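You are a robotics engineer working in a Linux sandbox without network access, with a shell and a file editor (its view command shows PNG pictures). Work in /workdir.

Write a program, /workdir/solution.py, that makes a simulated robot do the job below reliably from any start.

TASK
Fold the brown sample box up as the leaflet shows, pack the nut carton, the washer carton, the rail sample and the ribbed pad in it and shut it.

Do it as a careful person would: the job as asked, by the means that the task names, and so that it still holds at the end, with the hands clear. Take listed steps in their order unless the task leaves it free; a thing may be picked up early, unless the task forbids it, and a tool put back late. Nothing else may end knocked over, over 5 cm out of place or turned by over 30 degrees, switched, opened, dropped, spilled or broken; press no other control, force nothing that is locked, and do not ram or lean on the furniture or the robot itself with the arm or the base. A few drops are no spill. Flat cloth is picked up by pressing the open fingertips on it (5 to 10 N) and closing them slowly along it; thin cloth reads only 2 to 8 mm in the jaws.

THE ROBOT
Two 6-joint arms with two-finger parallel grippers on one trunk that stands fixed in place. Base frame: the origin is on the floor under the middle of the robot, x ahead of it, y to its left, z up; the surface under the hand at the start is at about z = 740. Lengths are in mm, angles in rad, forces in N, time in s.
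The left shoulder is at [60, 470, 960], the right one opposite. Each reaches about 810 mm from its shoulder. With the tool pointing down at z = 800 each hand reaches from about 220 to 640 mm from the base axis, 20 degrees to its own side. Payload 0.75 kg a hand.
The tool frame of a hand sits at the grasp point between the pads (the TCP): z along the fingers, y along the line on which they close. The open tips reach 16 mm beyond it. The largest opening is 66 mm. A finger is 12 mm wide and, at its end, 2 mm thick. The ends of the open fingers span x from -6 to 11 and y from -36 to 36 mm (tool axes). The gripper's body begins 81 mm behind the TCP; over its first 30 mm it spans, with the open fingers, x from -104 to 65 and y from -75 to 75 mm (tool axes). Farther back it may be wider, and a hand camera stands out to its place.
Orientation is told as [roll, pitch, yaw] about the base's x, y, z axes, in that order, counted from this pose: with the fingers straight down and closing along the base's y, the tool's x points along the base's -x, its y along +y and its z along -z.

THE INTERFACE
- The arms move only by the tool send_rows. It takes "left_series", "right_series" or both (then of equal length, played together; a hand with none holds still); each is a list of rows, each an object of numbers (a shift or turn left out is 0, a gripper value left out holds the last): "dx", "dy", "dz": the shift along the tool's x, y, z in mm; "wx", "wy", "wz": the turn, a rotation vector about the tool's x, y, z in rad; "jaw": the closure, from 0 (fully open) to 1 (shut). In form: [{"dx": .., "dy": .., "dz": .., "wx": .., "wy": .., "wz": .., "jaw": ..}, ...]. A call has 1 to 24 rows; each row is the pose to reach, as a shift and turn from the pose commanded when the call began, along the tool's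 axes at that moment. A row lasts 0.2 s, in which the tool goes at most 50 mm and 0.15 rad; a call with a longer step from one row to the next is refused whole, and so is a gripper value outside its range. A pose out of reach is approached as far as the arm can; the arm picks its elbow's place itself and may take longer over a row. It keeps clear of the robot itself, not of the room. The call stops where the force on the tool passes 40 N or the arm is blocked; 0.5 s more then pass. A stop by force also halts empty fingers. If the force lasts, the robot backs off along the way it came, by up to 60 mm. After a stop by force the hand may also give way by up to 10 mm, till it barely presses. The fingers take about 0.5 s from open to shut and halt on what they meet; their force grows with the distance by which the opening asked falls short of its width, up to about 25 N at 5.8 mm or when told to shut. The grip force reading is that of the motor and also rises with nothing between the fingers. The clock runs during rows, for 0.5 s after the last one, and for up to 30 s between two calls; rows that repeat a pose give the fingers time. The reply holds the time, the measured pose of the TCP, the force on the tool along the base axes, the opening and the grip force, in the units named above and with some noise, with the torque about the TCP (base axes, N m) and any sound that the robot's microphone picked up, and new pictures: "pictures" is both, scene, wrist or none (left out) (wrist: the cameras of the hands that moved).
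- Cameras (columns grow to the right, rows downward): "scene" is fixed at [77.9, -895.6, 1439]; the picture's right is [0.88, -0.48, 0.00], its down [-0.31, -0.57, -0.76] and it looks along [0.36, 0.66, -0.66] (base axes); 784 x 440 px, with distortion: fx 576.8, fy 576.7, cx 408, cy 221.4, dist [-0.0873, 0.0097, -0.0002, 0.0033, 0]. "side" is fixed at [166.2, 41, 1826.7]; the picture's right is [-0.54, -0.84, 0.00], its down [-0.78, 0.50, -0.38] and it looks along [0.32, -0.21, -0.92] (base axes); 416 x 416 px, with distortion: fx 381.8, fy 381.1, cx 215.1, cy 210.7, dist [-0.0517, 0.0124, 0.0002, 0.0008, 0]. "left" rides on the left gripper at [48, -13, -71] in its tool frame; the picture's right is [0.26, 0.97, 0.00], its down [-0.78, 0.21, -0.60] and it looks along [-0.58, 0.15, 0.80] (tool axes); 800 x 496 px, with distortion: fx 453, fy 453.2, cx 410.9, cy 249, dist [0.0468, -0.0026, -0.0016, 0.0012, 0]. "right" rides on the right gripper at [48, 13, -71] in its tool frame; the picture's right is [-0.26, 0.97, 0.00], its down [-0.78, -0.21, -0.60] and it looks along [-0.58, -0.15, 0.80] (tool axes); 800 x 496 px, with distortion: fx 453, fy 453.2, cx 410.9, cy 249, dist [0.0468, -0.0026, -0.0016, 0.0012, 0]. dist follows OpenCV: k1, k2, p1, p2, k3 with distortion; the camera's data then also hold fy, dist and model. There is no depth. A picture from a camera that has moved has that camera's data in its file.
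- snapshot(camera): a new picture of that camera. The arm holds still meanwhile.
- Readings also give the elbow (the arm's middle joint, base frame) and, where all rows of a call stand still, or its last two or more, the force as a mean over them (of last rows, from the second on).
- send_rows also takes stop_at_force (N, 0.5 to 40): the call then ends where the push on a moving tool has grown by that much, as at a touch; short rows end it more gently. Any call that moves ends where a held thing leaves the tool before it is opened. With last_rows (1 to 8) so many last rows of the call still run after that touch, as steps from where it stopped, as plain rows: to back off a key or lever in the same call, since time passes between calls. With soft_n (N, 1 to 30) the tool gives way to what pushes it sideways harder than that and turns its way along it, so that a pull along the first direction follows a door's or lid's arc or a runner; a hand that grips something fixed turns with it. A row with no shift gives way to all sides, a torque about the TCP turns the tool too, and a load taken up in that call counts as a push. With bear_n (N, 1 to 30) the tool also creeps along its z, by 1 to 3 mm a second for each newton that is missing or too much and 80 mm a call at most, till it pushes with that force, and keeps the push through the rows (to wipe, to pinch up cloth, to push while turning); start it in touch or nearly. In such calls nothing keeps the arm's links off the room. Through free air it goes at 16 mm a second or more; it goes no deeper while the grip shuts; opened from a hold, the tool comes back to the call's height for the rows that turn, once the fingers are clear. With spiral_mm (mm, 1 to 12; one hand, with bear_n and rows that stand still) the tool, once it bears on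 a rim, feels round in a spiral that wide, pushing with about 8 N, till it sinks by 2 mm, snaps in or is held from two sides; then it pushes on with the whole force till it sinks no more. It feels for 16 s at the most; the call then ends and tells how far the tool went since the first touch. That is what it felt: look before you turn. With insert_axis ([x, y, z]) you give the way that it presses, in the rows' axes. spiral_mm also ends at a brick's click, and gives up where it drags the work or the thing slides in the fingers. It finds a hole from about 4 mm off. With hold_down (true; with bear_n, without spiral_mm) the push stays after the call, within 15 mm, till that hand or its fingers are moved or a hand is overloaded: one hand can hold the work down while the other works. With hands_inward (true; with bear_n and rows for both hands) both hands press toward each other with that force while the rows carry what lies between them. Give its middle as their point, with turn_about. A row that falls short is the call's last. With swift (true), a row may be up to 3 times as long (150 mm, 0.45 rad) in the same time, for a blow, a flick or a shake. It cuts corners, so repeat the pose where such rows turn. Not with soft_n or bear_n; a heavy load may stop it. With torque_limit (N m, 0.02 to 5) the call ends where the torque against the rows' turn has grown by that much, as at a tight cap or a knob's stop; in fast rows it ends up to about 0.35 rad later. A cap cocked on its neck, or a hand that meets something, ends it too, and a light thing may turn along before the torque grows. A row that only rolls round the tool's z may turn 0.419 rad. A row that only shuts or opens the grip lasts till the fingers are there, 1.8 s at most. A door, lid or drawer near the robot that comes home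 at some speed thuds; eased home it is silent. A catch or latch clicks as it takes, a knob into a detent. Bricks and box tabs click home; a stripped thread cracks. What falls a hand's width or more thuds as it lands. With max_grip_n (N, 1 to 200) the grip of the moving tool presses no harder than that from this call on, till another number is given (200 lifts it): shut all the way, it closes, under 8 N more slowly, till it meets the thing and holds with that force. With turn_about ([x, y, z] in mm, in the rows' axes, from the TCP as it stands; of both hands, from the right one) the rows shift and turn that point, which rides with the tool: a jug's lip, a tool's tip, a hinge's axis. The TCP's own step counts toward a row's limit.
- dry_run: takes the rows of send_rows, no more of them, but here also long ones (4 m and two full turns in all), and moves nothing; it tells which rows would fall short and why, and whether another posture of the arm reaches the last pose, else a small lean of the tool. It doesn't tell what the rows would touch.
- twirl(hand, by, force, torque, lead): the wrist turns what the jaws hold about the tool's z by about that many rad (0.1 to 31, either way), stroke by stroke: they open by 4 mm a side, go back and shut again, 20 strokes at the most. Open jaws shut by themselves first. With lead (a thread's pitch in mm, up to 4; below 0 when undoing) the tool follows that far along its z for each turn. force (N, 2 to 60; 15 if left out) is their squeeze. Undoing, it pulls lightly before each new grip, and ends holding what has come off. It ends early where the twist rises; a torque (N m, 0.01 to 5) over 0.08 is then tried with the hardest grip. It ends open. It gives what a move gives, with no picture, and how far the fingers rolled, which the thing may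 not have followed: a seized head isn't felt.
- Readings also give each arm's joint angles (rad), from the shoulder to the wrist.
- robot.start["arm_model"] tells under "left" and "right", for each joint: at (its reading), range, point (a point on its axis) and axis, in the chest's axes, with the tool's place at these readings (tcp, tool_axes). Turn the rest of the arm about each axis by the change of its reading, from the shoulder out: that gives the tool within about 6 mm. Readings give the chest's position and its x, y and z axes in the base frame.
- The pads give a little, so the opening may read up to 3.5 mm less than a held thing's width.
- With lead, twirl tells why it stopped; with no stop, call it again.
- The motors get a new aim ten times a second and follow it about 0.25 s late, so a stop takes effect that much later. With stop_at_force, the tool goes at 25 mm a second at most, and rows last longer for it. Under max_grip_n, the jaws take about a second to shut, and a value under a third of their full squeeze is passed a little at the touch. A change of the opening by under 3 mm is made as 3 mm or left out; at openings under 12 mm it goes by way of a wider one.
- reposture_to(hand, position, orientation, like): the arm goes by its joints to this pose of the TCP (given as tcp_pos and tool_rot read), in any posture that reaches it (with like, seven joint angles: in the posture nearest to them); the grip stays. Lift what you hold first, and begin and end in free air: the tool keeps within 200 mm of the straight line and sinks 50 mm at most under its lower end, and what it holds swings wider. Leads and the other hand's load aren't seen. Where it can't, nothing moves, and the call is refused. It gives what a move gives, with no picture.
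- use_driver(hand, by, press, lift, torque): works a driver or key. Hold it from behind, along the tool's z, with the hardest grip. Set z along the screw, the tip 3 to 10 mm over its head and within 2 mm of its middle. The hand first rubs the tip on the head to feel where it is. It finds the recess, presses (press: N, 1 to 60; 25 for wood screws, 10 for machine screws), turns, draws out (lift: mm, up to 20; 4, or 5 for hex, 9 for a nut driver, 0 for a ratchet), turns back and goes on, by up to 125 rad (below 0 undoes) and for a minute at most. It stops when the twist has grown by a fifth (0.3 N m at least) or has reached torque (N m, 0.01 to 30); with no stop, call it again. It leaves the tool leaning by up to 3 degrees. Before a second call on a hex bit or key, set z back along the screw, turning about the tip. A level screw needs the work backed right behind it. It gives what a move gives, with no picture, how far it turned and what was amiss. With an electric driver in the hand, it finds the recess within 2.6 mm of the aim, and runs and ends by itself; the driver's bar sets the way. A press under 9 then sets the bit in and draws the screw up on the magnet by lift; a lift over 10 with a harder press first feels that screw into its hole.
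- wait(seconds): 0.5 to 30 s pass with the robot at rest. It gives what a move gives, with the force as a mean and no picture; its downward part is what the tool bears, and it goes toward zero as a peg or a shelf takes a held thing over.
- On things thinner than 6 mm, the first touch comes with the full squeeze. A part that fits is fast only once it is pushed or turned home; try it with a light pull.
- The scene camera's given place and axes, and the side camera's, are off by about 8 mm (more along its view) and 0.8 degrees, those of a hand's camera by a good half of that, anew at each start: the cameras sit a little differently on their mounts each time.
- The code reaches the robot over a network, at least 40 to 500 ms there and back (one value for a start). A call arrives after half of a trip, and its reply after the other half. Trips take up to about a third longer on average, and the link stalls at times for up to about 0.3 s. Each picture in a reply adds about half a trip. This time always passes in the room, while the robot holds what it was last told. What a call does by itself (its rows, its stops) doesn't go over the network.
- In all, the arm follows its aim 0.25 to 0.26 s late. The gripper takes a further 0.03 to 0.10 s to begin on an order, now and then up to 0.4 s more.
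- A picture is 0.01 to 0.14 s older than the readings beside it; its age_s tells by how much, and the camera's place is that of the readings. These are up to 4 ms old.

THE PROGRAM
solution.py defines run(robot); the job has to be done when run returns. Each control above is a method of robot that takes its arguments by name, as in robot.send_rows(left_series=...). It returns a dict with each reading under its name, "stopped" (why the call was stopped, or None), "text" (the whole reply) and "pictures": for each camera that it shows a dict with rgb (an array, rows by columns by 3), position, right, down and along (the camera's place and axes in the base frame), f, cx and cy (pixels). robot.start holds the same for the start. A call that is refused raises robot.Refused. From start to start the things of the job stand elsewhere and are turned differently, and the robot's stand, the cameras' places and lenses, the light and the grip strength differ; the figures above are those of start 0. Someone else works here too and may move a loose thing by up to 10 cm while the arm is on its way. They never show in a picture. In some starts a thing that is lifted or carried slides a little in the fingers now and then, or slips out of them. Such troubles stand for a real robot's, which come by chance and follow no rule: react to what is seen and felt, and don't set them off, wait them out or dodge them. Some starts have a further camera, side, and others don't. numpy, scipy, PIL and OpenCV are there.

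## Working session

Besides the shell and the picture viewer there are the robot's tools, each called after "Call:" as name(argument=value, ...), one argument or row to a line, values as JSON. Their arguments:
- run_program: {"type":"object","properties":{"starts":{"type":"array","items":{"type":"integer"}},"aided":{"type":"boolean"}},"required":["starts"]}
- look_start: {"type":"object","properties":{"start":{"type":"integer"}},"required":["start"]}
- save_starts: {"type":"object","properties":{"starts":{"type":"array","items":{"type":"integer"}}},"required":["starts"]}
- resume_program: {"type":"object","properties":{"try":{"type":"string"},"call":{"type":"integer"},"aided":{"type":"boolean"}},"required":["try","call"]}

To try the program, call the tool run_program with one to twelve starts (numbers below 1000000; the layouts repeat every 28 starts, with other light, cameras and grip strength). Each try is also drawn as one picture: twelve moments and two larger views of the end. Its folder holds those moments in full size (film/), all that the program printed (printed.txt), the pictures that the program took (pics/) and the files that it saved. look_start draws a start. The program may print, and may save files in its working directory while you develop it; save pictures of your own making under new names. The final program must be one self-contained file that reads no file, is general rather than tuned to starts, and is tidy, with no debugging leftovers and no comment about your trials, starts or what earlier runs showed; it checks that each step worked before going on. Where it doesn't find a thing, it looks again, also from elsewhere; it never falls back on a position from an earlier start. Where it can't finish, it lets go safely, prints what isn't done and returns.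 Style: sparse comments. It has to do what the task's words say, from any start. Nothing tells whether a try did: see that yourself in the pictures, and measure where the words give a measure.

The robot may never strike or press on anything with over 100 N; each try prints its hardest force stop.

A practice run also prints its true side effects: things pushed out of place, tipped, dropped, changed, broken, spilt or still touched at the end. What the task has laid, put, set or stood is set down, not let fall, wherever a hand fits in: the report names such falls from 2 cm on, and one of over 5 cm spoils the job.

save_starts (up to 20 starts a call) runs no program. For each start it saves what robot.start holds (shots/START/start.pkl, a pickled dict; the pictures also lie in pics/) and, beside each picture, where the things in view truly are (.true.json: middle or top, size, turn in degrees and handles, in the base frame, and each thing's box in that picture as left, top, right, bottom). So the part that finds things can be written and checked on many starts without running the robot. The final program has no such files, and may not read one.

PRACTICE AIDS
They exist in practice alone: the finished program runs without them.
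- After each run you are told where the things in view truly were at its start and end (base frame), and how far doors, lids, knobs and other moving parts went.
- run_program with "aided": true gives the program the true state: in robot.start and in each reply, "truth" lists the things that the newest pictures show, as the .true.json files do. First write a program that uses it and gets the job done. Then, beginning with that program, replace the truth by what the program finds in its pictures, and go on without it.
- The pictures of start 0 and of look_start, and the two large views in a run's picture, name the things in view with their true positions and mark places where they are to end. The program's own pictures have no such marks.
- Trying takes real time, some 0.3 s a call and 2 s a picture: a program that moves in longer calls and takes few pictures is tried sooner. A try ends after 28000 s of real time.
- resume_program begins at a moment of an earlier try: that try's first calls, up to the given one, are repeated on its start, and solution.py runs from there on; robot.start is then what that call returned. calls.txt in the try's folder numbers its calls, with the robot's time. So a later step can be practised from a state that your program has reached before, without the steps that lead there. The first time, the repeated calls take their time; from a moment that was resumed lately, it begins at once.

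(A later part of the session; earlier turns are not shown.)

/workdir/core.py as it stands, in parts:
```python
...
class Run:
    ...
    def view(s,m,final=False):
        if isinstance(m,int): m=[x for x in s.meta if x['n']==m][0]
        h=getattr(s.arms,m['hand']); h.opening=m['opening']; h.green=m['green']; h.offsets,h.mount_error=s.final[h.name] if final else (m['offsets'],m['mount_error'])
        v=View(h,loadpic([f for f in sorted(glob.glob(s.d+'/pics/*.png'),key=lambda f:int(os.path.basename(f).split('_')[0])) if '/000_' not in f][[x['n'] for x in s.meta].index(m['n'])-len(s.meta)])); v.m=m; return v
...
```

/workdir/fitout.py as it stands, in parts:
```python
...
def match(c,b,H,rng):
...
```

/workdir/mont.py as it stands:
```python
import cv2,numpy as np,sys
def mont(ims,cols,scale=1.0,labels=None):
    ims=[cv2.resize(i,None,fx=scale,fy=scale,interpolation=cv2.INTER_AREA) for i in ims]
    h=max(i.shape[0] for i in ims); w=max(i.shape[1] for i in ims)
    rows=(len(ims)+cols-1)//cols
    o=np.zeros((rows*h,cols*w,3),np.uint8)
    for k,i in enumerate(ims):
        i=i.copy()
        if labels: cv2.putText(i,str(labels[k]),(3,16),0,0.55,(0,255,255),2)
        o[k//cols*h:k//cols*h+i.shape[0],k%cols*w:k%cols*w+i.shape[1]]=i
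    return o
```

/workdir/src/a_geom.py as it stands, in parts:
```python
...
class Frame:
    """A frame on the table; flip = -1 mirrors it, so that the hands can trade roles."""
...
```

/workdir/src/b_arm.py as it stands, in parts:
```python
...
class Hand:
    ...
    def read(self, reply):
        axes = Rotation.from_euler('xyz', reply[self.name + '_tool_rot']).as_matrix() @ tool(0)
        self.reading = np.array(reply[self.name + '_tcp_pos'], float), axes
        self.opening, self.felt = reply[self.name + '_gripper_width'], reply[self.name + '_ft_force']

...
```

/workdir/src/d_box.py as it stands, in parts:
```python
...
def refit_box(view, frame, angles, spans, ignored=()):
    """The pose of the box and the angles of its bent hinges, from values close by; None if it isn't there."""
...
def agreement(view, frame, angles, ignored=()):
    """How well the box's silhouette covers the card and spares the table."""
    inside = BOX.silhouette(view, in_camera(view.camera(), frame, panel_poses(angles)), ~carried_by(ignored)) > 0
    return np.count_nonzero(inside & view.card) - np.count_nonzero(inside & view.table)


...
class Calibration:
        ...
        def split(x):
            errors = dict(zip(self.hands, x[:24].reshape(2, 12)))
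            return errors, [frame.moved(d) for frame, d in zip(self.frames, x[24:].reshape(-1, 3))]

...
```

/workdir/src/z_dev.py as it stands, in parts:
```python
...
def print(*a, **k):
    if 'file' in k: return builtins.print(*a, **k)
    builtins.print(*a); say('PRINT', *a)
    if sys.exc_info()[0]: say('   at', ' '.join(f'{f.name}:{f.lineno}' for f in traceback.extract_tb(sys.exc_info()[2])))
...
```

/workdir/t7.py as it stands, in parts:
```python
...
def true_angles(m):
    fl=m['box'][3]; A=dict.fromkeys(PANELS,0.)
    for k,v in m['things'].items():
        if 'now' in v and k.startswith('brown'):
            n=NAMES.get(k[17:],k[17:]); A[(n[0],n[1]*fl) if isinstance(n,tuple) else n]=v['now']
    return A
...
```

Call:
run_program(
  starts=[118,131,123,132],
  aided=true,
)

```text
start 118: the program ran to its end; ended at 886 s after 396 calls; force stops 0; side effects: none; picture: runs/056_start118/film.png
truly, at the start (base frame, mm): brown sample box middle [395.0, 54.0, 741.0], turned -161.0 degrees; nut carton middle [394.0, 311.0, 749.0], turned -55.0 degrees; brown sample box inside top [396.0, 52.0, 743.0], turned -161.0 degrees; washer carton middle [544.0, 268.0, 749.0], turned -78.0 degrees; rail sample middle [280.0, -317.0, 750.0], turned -109.0 degrees; ribbed pad middle [676.0, -353.0, 749.0], turned -127.0 degrees; brown sample box right back ear middle [313.0, -80.0, 741.0], turned to 0.0 degrees (shut 90.0, open 0.0); brown sample box right lid wing middle [355.0, -171.0, 741.0], turned to 0.0 degrees (shut 90.0, open 0.0); brown sample box back wall middle [428.0, -42.0, 741.0], turned to -0.0 degrees (shut 90.0, open 0.0); brown sample box lid middle [458.0, -132.0, 741.0], turned to 0.0 degrees (shut 90.0, open 0.0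); brown sample box right side middle [281.0, 15.0, 741.0], turned to 0.0 degrees (shut 90.0, open 0.0); brown sample box wall top middle [354.0, 175.0, 741.0], turned to -0.0 degrees (shut 90.0, open 0.0); brown sample box inner wall middle [345.0, 200.0, 741.0], turned to 0.0 degrees (shut 90.0, open 0.0); brown sample box front wall middle [362.0, 149.0, 741.0], turned to -0.0 degrees (shut 90.0, open 0.0); brown sample box right front ear middle [248.0, 112.0, 741.0], turned to -0.0 degrees (shut 90.0, open 0.0); brown sample box lid flap middle [488.0, -218.0, 741.0], turned to 0.0 degrees (shut 90.0, open 0.0)
truly, at the end (base frame, mm): brown sample box middle [403.0, 55.0, 741.0], turned -168.0 degrees; nut carton middle [442.0, 87.0, 752.0], turned -78.0 degrees; washer carton middle [353.0, 69.0, 752.0], turned -79.0 degrees; rail sample middle [403.0, 68.0, 753.0], turned -80.0 degrees; ribbed pad middle [368.0, 3.0, 752.0], turned -79.0 degrees; brown sample box wall top middle [388.0, 127.0, 790.0], turned to 80.6 degrees (shut 90.0, open 0.0); brown sample box front wall middle [387.0, 130.0, 766.0], turned to 89.5 degrees (shut 90.0, open 0.0); brown sample box inner wall middle [389.0, 123.0, 767.0], turned to 98.4 degrees (shut 90.0, open 0.0); brown sample box lid flap middle [390.0, 119.0, 765.0], turned to 85.6 degrees (shut 90.0, open 0.0); brown sample box right front ear middle [322.0, 113.0, 766.0], turned to 89.6 degrees (shut 90.0, open 0.0); brown sample box left front ear middle [454.0, 141.0, 766.0], turned to 89.6 degrees (shut 90.0, open 0.0); brown sample box back wall middle [419.0, -21.0, 766.0], turned to 87.8 degrees (shut 90.0, open 0.0); brown sample box lid middle [404.0, 49.0, 787.0], turned to 94.1 degrees (shut 90.0, open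 0.0); brown sample box right back ear middle [350.0, -31.0, 766.0], turned to 89.4 degrees (shut 90.0, open 0.0); brown sample box left back ear middle [486.0, -2.0, 766.0], turned to 89.9 degrees (shut 90.0, open 0.0); brown sample box right lid wing middle [318.0, 33.0, 769.0], turned to 102.3 degrees (shut 90.0, open 0.0)
truly, parts that move: brown sample box right back ear turns from 90 (shut) to 0 (open) degrees: 0 at the start, -26.4 to 151.6 on the way, 89.4 at the end; brown sample box right lid wing turns from 90 (shut) to 0 (open) degrees: 0 at the start, 0 to 172 on the way, 102.3 at the end; brown sample box back wall turns from 90 (shut) to 0 (open) degrees: -0 at the start, -0.2 to 90.5 on the way, 87.8 at the end; brown sample box lid turns from 90 (shut) to 0 (open) degrees: 0 at the start, -0.1 to 94.1 on the way, 94.1 at the end; brown sample box right side turns from 90 (shut) to 0 (open) degrees: 0 at the start, -0.1 to 145.6 on the way, 89.5 at the end; brown sample box wall top turns from 90 (shut) to 0 (open) degrees: -0 at the start, -0.1 to 99.1 on the way, 80.6 at the end; brown sample box inner wall turns from 90 (shut) to 0 (open) degrees: 0 at the start, 0 to 109.7 on the way, 98.4 at the end; brown sample box front wall turns from 90 (shut) to 0 (open) degrees: -0 at the start, -0 to 91.1 on the way, 89.5 at the end
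done 886.2

start 131: the program ran to its end; ended at 955 s after 418 calls; force stops 0; side effects: none; picture: runs/056_start131/film.png
truly, at the start (base frame, mm): brown sample box middle [380.0, -118.0, 741.0], turned 159.0 degrees; nut carton middle [382.0, 148.0, 749.0], turned 35.0 degrees; brown sample box inside top [380.0, -119.0, 743.0], turned 159.0 degrees; washer carton middle [324.0, 278.0, 749.0], turned -137.0 degrees; rail sample middle [537.0, -373.0, 750.0], turned -65.0 degrees; ribbed pad middle [436.0, -452.0, 749.0], turned 69.0 degrees; brown sample box right front ear middle [304.0, 21.0, 741.0], turned to -0.0 degrees (shut 90.0, open 0.0); brown sample box inner wall middle [435.0, 27.0, 741.0], turned to 0.0 degrees (shut 90.0, open 0.0); brown sample box wall top middle [426.0, 2.0, 741.0], turned to -0.0 degrees (shut 90.0, open 0.0); brown sample box front wall middle [416.0, -24.0, 741.0], turned to -0.0 degrees (shut 90.0, open 0.0); brown sample box right side middle [267.0, -75.0, 741.0], turned to 0.0 degrees (shut 90.0, open 0.0); brown sample box lid middle [311.0, -301.0, 741.0], turned to 0.0 degrees (shut 90.0, open 0.0); brown sample box left lid wing middle [413.0, -343.0, 741.0], turned to 0.0 degrees (shut 90.0, open 0.0); brown sample box back wall middle [345.0, -212.0, 741.0], turned to -0.0 degrees (shut 90.0, open 0.0); brown sample box lid flap middle [279.0, -387.0, 741.0], turned to 0.0 degrees (shut 90.0, open 0.0); brown sample box left back ear middle [458.0, -254.0, 741.0], turned to 0.0 degrees (shut 90.0, open 0.0)
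truly, at the end (base frame, mm): brown sample box middle [390.0, 54.0, 741.0], turned -170.0 degrees; nut carton middle [428.0, 85.0, 752.0], turned -80.0 degrees; brown sample box inside top [390.0, 52.0, 743.0], turned -170.0 degrees; washer carton middle [339.0, 69.0, 752.0], turned 98.0 degrees; rail sample middle [387.0, 65.0, 753.0], turned 98.0 degrees; ribbed pad middle [357.0, 1.0, 752.0], turned 100.0 degrees; brown sample box wall top middle [377.0, 126.0, 790.0], turned to 81.5 degrees (shut 90.0, open 0.0); brown sample box front wall middle [377.0, 130.0, 766.0], turned to 89.5 degrees (shut 90.0, open 0.0); brown sample box inner wall middle [378.0, 123.0, 767.0], turned to 97.6 degrees (shut 90.0, open 0.0); brown sample box lid flap middle [379.0, 118.0, 765.0], turned to 85.5 degrees (shut 90.0, open 0.0); brown sample box right front ear middle [311.0, 114.0, 766.0], turned to 89.6 degrees (shut 90.0, open 0.0); brown sample box left front ear middle [444.0, 138.0, 766.0], turned to 89.6 degrees (shut 90.0, open 0.0); brown sample box back wall middle [404.0, -23.0, 766.0], turned to 87.6 degrees (shut 90.0, open 0.0); brown sample box lid middle [391.0, 47.0, 787.0], turned to 94.2 degrees (shut 90.0, open 0.0); brown sample box right back ear middle [334.0, -30.0, 766.0], turned to 89.7 degrees (shut 90.0, open 0.0); brown sample box left back ear middle [472.0, -6.0, 766.0], turned to 89.6 degrees (shut 90.0, open 0.0)
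truly, parts that move: brown sample box right front ear turns from 90 (shut) to 0 (open) degrees: -0 at the start, -21 to 151.1 on the way, 89.6 at the end; brown sample box inner wall turns from 90 (shut) to 0 (open) degrees: 0 at the start, 0 to 109.6 on the way, 97.6 at the end; brown sample box wall top turns from 90 (shut) to 0 (open) degrees: -0 at the start, -0.1 to 98.7 on the way, 81.5 at the end; brown sample box front wall turns from 90 (shut) to 0 (open) degrees: -0 at the start, -0 to 90.9 on the way, 89.5 at the end; brown sample box right side turns from 90 (shut) to 0 (open) degrees: 0 at the start, 0 to 143.6 on the way, 88.9 at the end; brown sample box lid turns from 90 (shut) to 0 (open) degrees: 0 at the start, -0.3 to 94.2 on the way, 94.2 at the end; brown sample box left lid wing turns from 90 (shut) to 0 (open) degrees: 0 at the start, 0 to 160 on the way, 94.4 at the end; brown sample box back wall turns from 90 (shut) to 0 (open) degrees: -0 at the start, -0.2 to 90.5 on the way, 87.6 at the end
done 954.5

start 123: the program ran to its end; ended at 1144 s after 448 calls; force stops 0; side effects: none; picture: runs/056_start123/film.png
truly, at the start (base frame, mm): brown sample box middle [428.0, -189.0, 741.0], turned -17.0 degrees; nut carton middle [355.0, 132.0, 749.0], turned -8.0 degrees; brown sample box inside top [429.0, -187.0, 743.0], turned -17.0 degrees; washer carton middle [482.0, 213.0, 749.0], turned -132.0 degrees; rail sample middle [307.0, -397.0, 750.0], turned -124.0 degrees; ribbed pad middle [760.0, -336.0, 749.0], turned -153.0 degrees; brown sample box inner wall middle [383.0, -337.0, 741.0], turned to 0.0 degrees (shut 90.0, open 0.0); brown sample box wall top middle [391.0, -311.0, 741.0], turned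 to -0.0 degrees (shut 90.0, open 0.0); brown sample box front wall middle [399.0, -285.0, 741.0], turned to -0.0 degrees (shut 90.0, open 0.0); brown sample box left front ear middle [283.0, -252.0, 741.0], turned to -0.0 degrees (shut 90.0, open 0.0); brown sample box right front ear middle [514.0, -322.0, 741.0], turned to -0.0 degrees (shut 90.0, open 0.0); brown sample box left side middle [313.0, -154.0, 741.0], turned to 0.0 degrees (shut 90.0, open 0.0); brown sample box right side middle [544.0, -224.0, 741.0], turned to 0.0 degrees (shut 90.0, open 0.0); brown sample box back wall middle [458.0, -92.0, 741.0], turned to -0.0 degrees (shut 90.0, open 0.0); brown sample box left lid wing middle [381.0, 34.0, 741.0], turned to 0.0 degrees (shut 90.0, open 0.0); brown sample box left back ear middle [342.0, -58.0, 741.0], turned to 0.0 degrees (shut 90.0, open 0.0)
truly, at the end (base frame, mm): brown sample box middle [407.0, -51.0, 741.0], turned -8.0 degrees; nut carton middle [456.0, -25.0, 752.0], turned -97.0 degrees; brown sample box inside top [407.0, -49.0, 743.0], turned -8.0 degrees; washer carton middle [366.0, -12.0, 752.0], turned 82.0 degrees; rail sample middle [413.0, -28.0, 753.0], turned -98.0 degrees; ribbed pad middle [359.0, -81.0, 752.0], turned -99.0 degrees; brown sample box wall top middle [397.0, -123.0, 790.0], turned to 82.0 degrees (shut 90.0, open 0.0); brown sample box front wall middle [396.0, -127.0, 766.0], turned to 89.5 degrees (shut 90.0, open 0.0); brown sample box inner wall middle [397.0, -120.0, 767.0], turned to 97.4 degrees (shut 90.0, open 0.0); brown sample box lid flap middle [398.0, -116.0, 765.0], turned to 86.4 degrees (shut 90.0, open 0.0); brown sample box left front ear middle [330.0, -113.0, 766.0], turned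 to 89.6 degrees (shut 90.0, open 0.0); brown sample box right front ear middle [463.0, -133.0, 766.0], turned to 89.6 degrees (shut 90.0, open 0.0); brown sample box back wall middle [418.0, 26.0, 766.0], turned to 88.8 degrees (shut 90.0, open 0.0); brown sample box lid middle [408.0, -45.0, 787.0], turned to 93.2 degrees (shut 90.0, open 0.0); brown sample box right back ear middle [487.0, 12.0, 766.0], turned to 89.8 degrees (shut 90.0, open 0.0); brown sample box left back ear middle [349.0, 32.0, 766.0], turned to 89.5 degrees (shut 90.0, open 0.0)
truly, parts that move: brown sample box inner wall turns from 90 (shut) to 0 (open) degrees: 0 at the start, 0 to 109.7 on the way, 97.4 at the end; brown sample box wall top turns from 90 (shut) to 0 (open) degrees: -0 at the start, -0.1 to 99.2 on the way, 82 at the end; brown sample box front wall turns from 90 (shut) to 0 (open) degrees: -0 at the start, -0 to 91.1 on the way, 89.5 at the end; brown sample box left front ear turns from 90 (shut) to 0 (open) degrees: -0 at the start, -26.7 to 150.9 on the way, 89.6 at the end; brown sample box right front ear turns from 90 (shut) to 0 (open) degrees: -0 at the start, -15.7 to 141.8 on the way, 89.6 at the end; brown sample box left side turns from 90 (shut) to 0 (open) degrees: 0 at the start, 0 to 145.7 on the way, 89.4 at the end; brown sample box right side turns from 90 (shut) to 0 (open) degrees: 0 at the start, 0 to 141.8 on the way, 89.5 at the end; brown sample box back wall turns from 90 (shut) to 0 (open) degrees: -0 at the start, -0.2 to 90.5 on the way, 88.8 at the end
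done 1142.8

start 132: the program ran to its end; ended at 984 s after 454 calls; force stops 0; side effects: none; picture: runs/056_start132/film.png
truly, at the start (base frame, mm): brown sample box middle [396.0, -31.0, 741.0], turned 9.0 degrees; nut carton middle [701.0, 294.0, 749.0], turned -84.0 degrees; brown sample box inside top [395.0, -29.0, 743.0], turned 9.0 degrees; washer carton middle [557.0, 275.0, 749.0], turned -82.0 degrees; rail sample middle [384.0, -423.0, 750.0], turned -176.0 degrees; ribbed pad middle [555.0, -273.0, 749.0], turned 51.0 degrees; brown sample box inner wall middle [419.0, -184.0, 741.0], turned to 0.0 degrees (shut 90.0, open 0.0); brown sample box wall top middle [415.0, -157.0, 741.0], turned to -0.0 degrees (shut 90.0, open 0.0); brown sample box front wall middle [411.0, -130.0, 741.0], turned to -0.0 degrees (shut 90.0, open 0.0); brown sample box lid middle [366.0, 163.0, 741.0], turned to 0.0 degrees (shut 90.0, open 0.0); brown sample box back wall middle [380.0, 69.0, 741.0], turned to -0.0 degrees (shut 90.0, open 0.0); brown sample box left front ear middle [292.0, -150.0, 741.0], turned to -0.0 degrees (shut 90.0, open 0.0); brown sample box left lid wing middle [256.0, 150.0, 741.0], turned to 0.0 degrees (shut 90.0, open 0.0); brown sample box right front ear middle [530.0, -114.0, 741.0], turned to -0.0 degrees (shut 90.0, open 0.0); brown sample box left back ear middle [261.0, 50.0, 741.0], turned to 0.0 degrees (shut 90.0, open 0.0); brown sample box lid flap middle [352.0, 253.0, 741.0], turned to 0.0 degrees (shut 90.0, open 0.0)
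truly, at the end (base frame, mm): brown sample box middle [408.0, -56.0, 741.0], turned -13.0 degrees; nut carton middle [462.0, -32.0, 752.0], turned -100.0 degrees; brown sample box inside top [408.0, -54.0, 743.0], turned -13.0 degrees; washer carton middle [372.0, -13.0, 752.0], turned -103.0 degrees; rail sample middle [414.0, -36.0, 753.0], turned -102.0 degrees; ribbed pad middle [357.0, -82.0, 752.0], turned 77.0 degrees; brown sample box wall top middle [391.0, -127.0, 790.0], turned to 81.2 degrees (shut 90.0, open 0.0); brown sample box front wall middle [391.0, -131.0, 766.0], turned to 89.5 degrees (shut 90.0, open 0.0); brown sample box inner wall middle [392.0, -124.0, 767.0], turned to 97.8 degrees (shut 90.0, open 0.0); brown sample box lid flap middle [393.0, -119.0, 765.0], turned to 85.4 degrees (shut 90.0, open 0.0); brown sample box left front ear middle [326.0, -112.0, 766.0], turned to 89.6 degrees (shut 90.0, open 0.0); brown sample box right front ear middle [457.0, -142.0, 766.0], turned to 89.6 degrees (shut 90.0, open 0.0); brown sample box back wall middle [425.0, 20.0, 766.0], turned to 87.7 degrees (shut 90.0, open 0.0); brown sample box lid middle [409.0, -49.0, 787.0], turned to 94.3 degrees (shut 90.0, open 0.0); brown sample box left back ear middle [356.0, 32.0, 766.0], turned to 89.4 degrees (shut 90.0, open 0.0); brown sample box right back ear middle [492.0, 0.0, 766.0], turned to 89.9 degrees (shut 90.0, open 0.0)
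truly, parts that move: brown sample box inner wall turns from 90 (shut) to 0 (open) degrees: 0 at the start, -0.5 to 107.6 on the way, 97.8 at the end; brown sample box wall top turns from 90 (shut) to 0 (open) degrees: -0 at the start, -0.1 to 99 on the way, 81.2 at the end; brown sample box front wall turns from 90 (shut) to 0 (open) degrees: -0 at the start, -0.1 to 91.2 on the way, 89.5 at the end; brown sample box lid turns from 90 (shut) to 0 (open) degrees: 0 at the start, -0.3 to 94.3 on the way, 94.3 at the end; brown sample box back wall turns from 90 (shut) to 0 (open) degrees: -0 at the start, -0.2 to 90.5 on the way, 87.7 at the end; brown sample box left front ear turns from 90 (shut) to 0 (open) degrees: -0 at the start, -27.9 to 150.8 on the way, 89.6 at the end; brown sample box left lid wing turns from 90 (shut) to 0 (open) degrees: 0 at the start, 0 to 172 on the way, 102.2 at the end; brown sample box right front ear turns from 90 (shut) to 0 (open) degrees: -0 at the start, -15.4 to 142.7 on the way, 89.6 at the end
fold the back wall up: the back wall does not stay up
done 983.9
```

View /workdir/runs/056_start132/film.png

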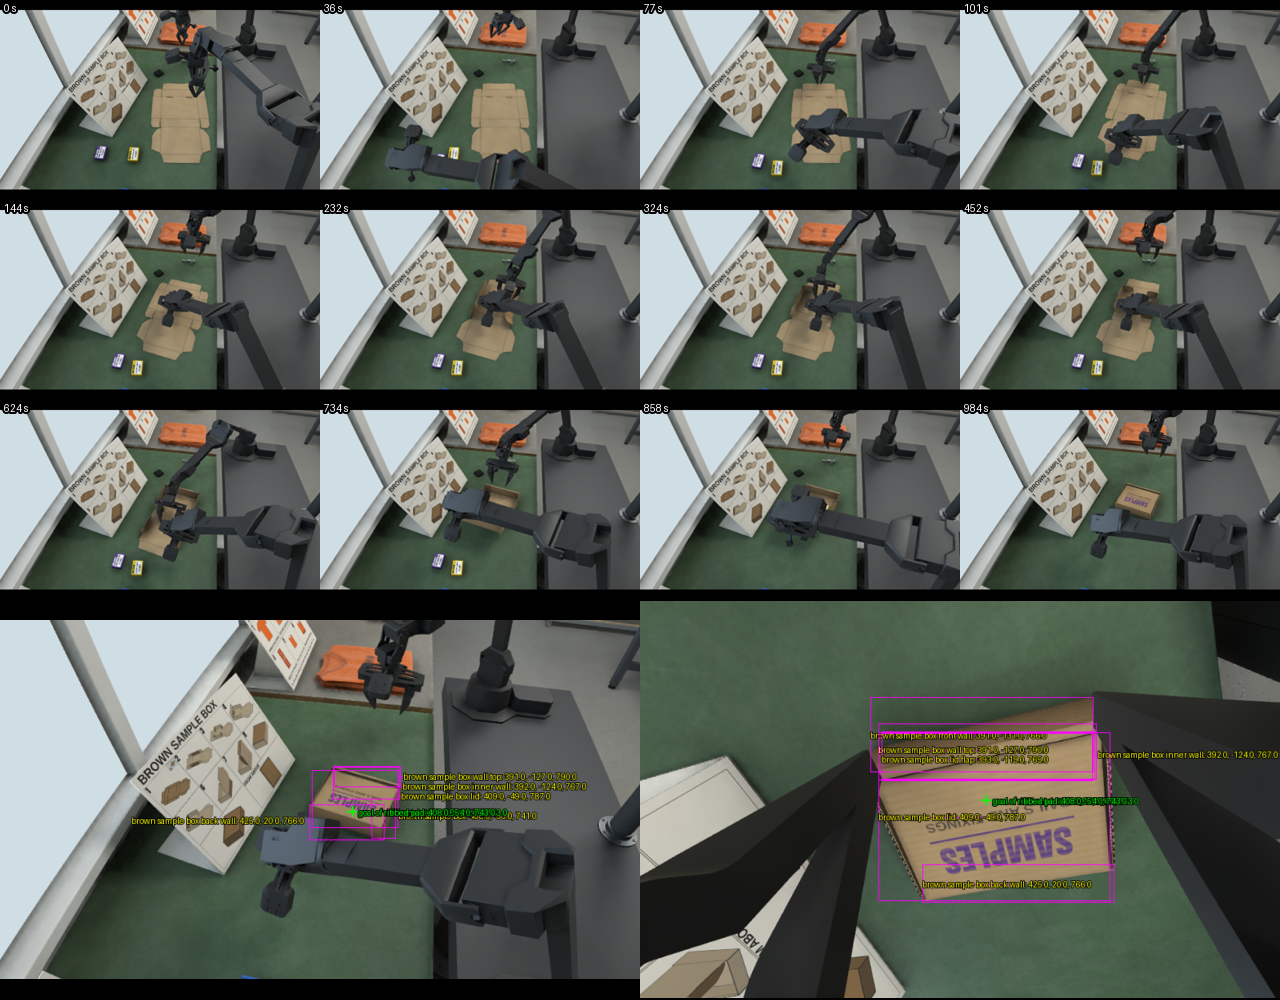

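```bash
cd /workdir; cat > lk.sh <<'E'
# lk.sh run: one line per step with the looks
for d in $(ls -d /workdir/runs/$1*); do echo "== $(basename $d)"; grep "^STEP\|^LOOK\|^PRINT\|STOP\|^   !\|^SEE.*False\| grip:\|drag:" $d/out.txt | sed 's/^LOOK \([0-9]*\) \[[^]]*\] [-0-9.]* */L\1:/; s/^STEP \([0-9]*\) .*/\nS\1/; s/^#[0-9]* grip:.*/g/; s/^#[0-9]* drag:.*/d/; s/front ear/fe/g; s/back ear/be/g; s/front wall/fw/g; s/back wall/bw/g; s/wall top/top/g; s/inner wall/in/g; s/^   ! //; s/ (the readings.*//; s/sound: //' | cut -c1-90 | tr '\n' ' ' | sed 's/ S\([0-9]\)/\nS\1/g; s/g g g g/G/g; s/d d d d d/D/g; s/  */ /g' | cut -c1-${2:-420}; echo; done
E
sh lk.sh 056
```

```text
== 056_start118

S0 
S1 G g g d d d d 
S2 L96: L104:side1=34/32? L111:side1=86/85? fe1=-7/-7? be1=-6/-7? L119:side-1=38/36? L126:side-1=87/87? fe-1=-12/-12? be-1=-11/-12? 
S3 L135:fe-1=92/90? L144:fe1=84/84? L152: L161:be-1=90/90? L170:be1=90/89? 
S4 L178:fw=0/0? top=0/-0? L186:fw=0/0? top=11/10? L196:fw=52/52? top=68/57? in=0/11 heard: click, click L210:fw=92/90? 
S5 L218: L226:wing1=30/28? L233:wing1=94/95? L241:wing-1=24/15? L248:wing-1=80/79? L255:wing-1=103/103? L263:flap=44/46? L269:flap=56/57? 
S6 L278: L289:bw=32/36? lid=6/16? L293: 
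S7 g g g L312: 
S8 g g g L329: 
S9 g g g L349: 
S10 g g g L369: 
S11 L371: L396:bw=88/88? lid=88/94? flap=56/86 PRINT done 886.2 

== 056_start123

S0 
S1 G G G D d d d 
S2 L148: L156:side1=33/31? L163:side1=86/84? fe1=-3/-3? be1=-2/-3? L171:side-1=4/5? L179:side-1=47/44? L186:side-1=87/87? fe-1=-12/-12? be-1=-12/-12? 
S3 L195:fe-1=90/89? L204:fe1=86/84? L212: L221:be-1=90/91? L230:be1=90/90? 
S4 L238:fw=0/0? top=0/-0? L246:fw=0/0? top=14/12? L256:fw=52/52? top=68/57? in=0/9 heard: click, click L270:fw=106/90? 
S5 L278: L286:wing1=32/30? L293:wing1=96/100? L301:wing-1=20/20? L308:wing-1=92/90? L316:flap=41/43? L322:flap=60/61? 
S6 L331: L342:bw=40/37? lid=0/17? L346: 
S7 g g g L366: 
S8 g g g L387: 
S9 g g g L404: 
S10 g g g L421: 
S11 L423: L448:bw=90/89? lid=86/93? flap=63/86 PRINT done 1142.8 

== 056_start131

S0 
S1 g g g D d d d g g g 
S2 L109: L117:side1=34/32? L124:side1=85/85? fe1=-5/-6? be1=-2/-6? L132:side-1=1/0? L140:side-1=31/28? L147:side-1=86/86? fe-1=-9/-8? be-1=-9/-8? 
S3 L156:fe-1=92/90? L165:fe1=86/84? L173: L182:be-1=86/87? L191:be1=86/85? 
S4 L199:fw=0/0? top=1/-0? L207:fw=0/0? top=15/12? L217:fw=66/51? top=61/57? in=0/7 heard: click, click L231:fw=91/90? 
S5 L239: L247:wing1=30/28? L254:wing1=94/95? L262:wing-1=28/16? L269:wing-1=56/54? L276:wing-1=104/102? L284:flap=37/36? L290:flap=60/57? 
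S6 L299: L310:bw=32/36? lid=4/13? L314: 
S7 g g g L333: 
S8 g g g L350: 
S9 g g g L371: 
S10 g g g L391: 
S11 L393: L418:bw=88/88? lid=90/94? flap=59/86 PRINT done 954.5 

== 056_start132

S0 
S1 g g g D d d d 
S2 L102: L110:side1=33/31? L117:side1=86/84? fe1=-2/-2? be1=0/-2? L125:side-1=40/38? L132:side-1=88/87? fe-1=-13/-13? be-1=-13/-13? 
S3 L141:fe-1=92/89? L150:fe1=86/84? L158: L167:be-1=88/88? L176:be1=84/86? 
S4 L184:fw=0/0? top=0/-0? L192:fw=0/0? top=2/2? L200:fw=0/0? top=7/7? L208:fw=0/0? top=9/8? L216:fw=0/0? top=10/9? L226:fw=51/51? top=67/57? in=0/10 heard: click, click L240:fw=90/90? 
S5 L248: L256:wing1=35/34? L263:wing1=98/96? L271:wing-1=24/16? L278:wing-1=84/82? L285:wing-1=104/103? L293:flap=36/39? L299:flap=56/57? 
S6 L308: L319:bw=22/36? lid=18/15? be1=84/90 L323:bw=23/36 lid=19/0 be1=84/90 PRINT fold the bw up: the bw does not stay up L337:bw=23/35 lid=17/0 be1=84/90 L348:bw=39/39? lid=0/14? be1=84/90 L352: 
S7 g g g L373: 
S8 g g g L393: 
S9 g g g L410: 
S10 g g g L427: 
S11 L429: L454:bw=88/88? lid=87/94? flap=56/85 PRINT done 983.9 
```

```bash
cd /workdir; cat > lf.py <<'E'
# lifts: per lift, felt forces in box axes and lags
import pickle,sys,glob,re,numpy as np
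np.set_printoptions(precision=0,suppress=True)
for d in sorted(glob.glob('/workdir/runs/'+sys.argv[1]+'*')):
    D=pickle.load(open(d+'/log.pkl','rb')); L=D['log']; lines=open(d+'/out.txt').read().split('\n'); print('==',d[-12:])
    S=D['states'][max(D['states'])]; yaw,fl=S['box'][2:]; A=np.array([[np.cos(yaw),-np.sin(yaw),0],[np.sin(yaw),np.cos(yaw),0],[0,0,1]])*[1,fl,1]
    o=[]; last=None
    for i,l in enumerate(lines):
        m=re.match(r'#(\d+) (lift|touch):(\d+) t=\S+ ([lr]) (\[.*?\]) lag (\[.*?\])',l)
        if m and (m[2]=='lift' or o):
            n=int(m[1]); h={'l':'left','r':'right'}[m[4]]; F=np.array(L[n-1][h+'_ft_force'])@A; lag=np.array(m[6][1:-1].split(),float)
            t=L[n-1].get('truth'); th=(t['things'] if isinstance(t,dict) else t) or []
            o.append(f"{m[5] if len(o) in (0,2) else ''}l{lag} F{F}")
        elif l.startswith('LOOK') and o:
            print(re.sub(r' +',' ',' '.join(o[1:4]).replace('.','').replace('[ ','[')),'=>',re.findall(r'(\S+=\S+\?)',l)[-1 if 'top' in l else 0]); o=[]
E
python3 lf.py 056
```

```text
== 056_start118
l[1 1 0] F[-7 -7 7] [145 -5 1]l[-1 3 4] F[29 13 -7] l[-6 3 3] F[17 9 3] => side1=34/32?
l[-1 -3 0] F[-3 -12 14] [-145 -5 2]l[1 -1 -1] F[-20 -14 11] l[13 -2 4] F[-9 -2 4] => side-1=38/36?
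l[-0 1 -0] F[-5 -5 8] [ -0 -176 -0]l[0 1 1] F[-4 -24 14] l[0 0 1] F[-1 -10 -2] => top=11/10?
l[1 -0 1] F[6 -0 10] [132 188 2]l[-0 0 4] F[28 -4 -6] l[-2 2 2] F[19 -2 2] => wing1=30/28?
l[-0 -2 1] F[-5 3 7] [-132 188 1]l[-1 -0 2] F[-21 3 12] l[-10 0 -10] F[-13 0 -3] => wing-1=24/15?
l[-4 0 1] F[-12 6 12] [-0 307 1]l[-1 0 1] F[-9 20 10] l[-3 -23 8] F[6 2 3] => flap=44/46?
== 056_start123
l[3 -1 1] F[5 3 10] [145 -5 2]l[-1 2 2] F[28 12 -7] l[-5 1 2] F[18 9 4] => side1=33/31?
l[0 -2 -2] F[-2 -4 8] [-145 -5 0]l[-4 -0 -3] F[-20 -10 5] l[36 -20 -7] F[0 4 -5] => side-1=4/5?
l[0 -4 -0] F[-4 -8 12] [-145 -5 1]l[0 -3 0] F[-21 -13 12] l[20 -14 -9] F[-5 -2 -7] => side-1=47/44?
l[1 -2 0] F[-6 -7 12] [ -0 -176 0]l[1 0 -0] F[-7 -25 10] l[0 -1 0] F[-1 -11 -3] => top=14/12?
l[0 -2 0] F[8 -1 8] [132 188 1]l[-1 -2 4] F[15 0 -4] l[-3 -1 2] F[19 -3 2] => wing1=32/30?
l[-0 -2 0] F[-7 5 11] [-132 188 2]l[0 0 -1] F[-21 3 10] l[-7 0 -8] F[-11 -0 -5] => wing-1=20/20?
l[-2 -1 0] F[-9 5 12] [ 0 307 1]l[-0 1 0] F[-11 22 11] l[-4 -23 8] F[-0 4 2] => flap=41/43?
== 056_start131
l[1 0 0] F[10 9 9] [145 -5 1]l[0 2 5] F[30 14 -4] l[-6 2 4] F[18 10 3] => side1=34/32?
l[0 -1 -1] F[-2 -6 5] [-145 -5 -1]l[3 -0 2] F[-17 -10 7] l[31 -18 -4] F[-0 -2 -6] => side-1=1/0?
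l[0 -0 -0] F[-1 -5 5] [-145 -5 -1]l[2 0 2] F[-18 -8 8] l[5 -2 2] F[-9 -0 1] => side-1=31/28?
l[-0 0 0] F[-3 -5 7] [ 0 -176 -1]l[-0 0 1] F[-6 -26 9] l[-0 3 4] F[-2 -12 -2] => top=15/12?
l[0 1 -1] F[-12 4 8] [132 188 1]l[-1 1 1] F[26 -2 -6] l[-2 2 0] F[20 -3 1] => wing1=30/28?
l[0 -0 -1] F[-5 2 9] [-132 188 1]l[-0 1 -1] F[-20 1 12] l[-6 5 -10] F[-14 -0 -4] => wing-1=28/16?
l[2 1 -1] F[-1 0 4] [ 0 307 -2]l[2 1 1] F[-4 20 9] l[2 -8 5] F[-0 8 5] => flap=37/36?
== 056_start132
l[2 -1 -0] F[-4 -4 8] [145 -5 1]l[-3 4 2] F[25 12 -6] l[-8 3 3] F[17 10 3] => side1=33/31?
l[0 -4 1] F[-3 -11 13] [-145 -5 2]l[-2 -2 0] F[-22 -18 14] l[16 -4 6] F[-6 1 2] => side-1=40/38?
l[0 -0 -0] F[-3 -4 6] [ -0 -176 -1]l[-2 2 1] F[-7 -23 10] l[-2 -2 1] F[-3 -14 -3] => top=2/2?
l[0 -2 -0] F[-4 -5 6] [ 0 -176 -1]l[-2 2 2] F[-4 -22 11] l[-2 -1 2] F[-1 -13 -3] => top=7/7?
l[-0 -0 -0] F[-2 -4 3] [ -0 -176 -2]l[-3 3 2] F[-7 -26 13] l[-3 3 3] F[0 -8 -4] => top=9/8?
l[0 -1 -0] F[-5 -7 6] [ 0 -176 -1]l[-3 4 1] F[-8 -25 11] l[-3 5 4] F[-1 -8 -5] => top=10/9?
l[-0 -0 -1] F[-12 3 8] [132 188 1]l[-2 0 3] F[29 -2 -6] l[-9 0 -6] F[17 -1 -1] => wing1=35/34?
l[-0 -0 0] F[-8 4 10] [-132 188 2]l[-2 0 -0] F[-23 2 13] l[-9 2 -10] F[-14 -1 -4] => wing-1=24/16?
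l[-3 1 -1] F[-12 3 11] [-0 307 0]l[-1 -2 -0] F[-7 20 10] l[-2 -17 6] F[2 5 3] => flap=36/39?
```

```bash
cd /workdir; cat > t16.py <<'E'
from core import *
from t7 import true_angles
for a in sys.argv[1:]:
    r,n=a.split(':'); R=Run(r); v=R.view(int(n)); T=true_angles(v.m); fr=Frame(*v.m['box']); A=dict(v.m['angles'])
    st=refit_box(v,fr,A,(24,12,6,4),['back wall']); fr2,A2=st or (fr,A)
    o=[]
    for lid in (0,6,12,18,24,30,36):
        w=max(range(0,60,1),key=lambda w:agreement(v,fr2,{**A2,'back wall':w,'lid':lid})); o.append((w,agreement(v,fr2,{**A2,'back wall':w,'lid':lid})))
    m=max(x[1] for x in o); print(a,bool(st),(fr2.pose-fr.pose)[:2].round(1),' '.join(f'{w}:{s-m}' for w,s in o))
E
python3 t16.py 056_start118:289 056_start123:342 056_start131:310 056_start132:319 056_start132:348 055:310;  python3 t7.py 056_start132:319 056_start132:323
```

```text
056_start118:289 False [0. 0.] 37:0 33:-1031 28:-1458 23:-2246 18:-3255 13:-4432 8:-5760
056_start123:342 False [0. 0.] 39:0 35:-1096 30:-1480 25:-2359 20:-3870 15:-5219 10:-6785
056_start131:310 False [0. 0.] 36:0 32:-406 27:-1006 22:-2199 17:-3229 12:-3997 7:-5195
056_start132:319 False [0. 0.] 35:-447 31:0 26:-1269 22:-2496 17:-3782 11:-4881 6:-6264
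056_start132:348 False [0. 0.] 40:-1143 36:-1457 31:0 26:-521 21:-1749 16:-2915 11:-3891
055:310 False [0. 0.] 33:-6953 28:-5441 23:-4479 18:-3381 13:-2102 8:-825 2:0
```

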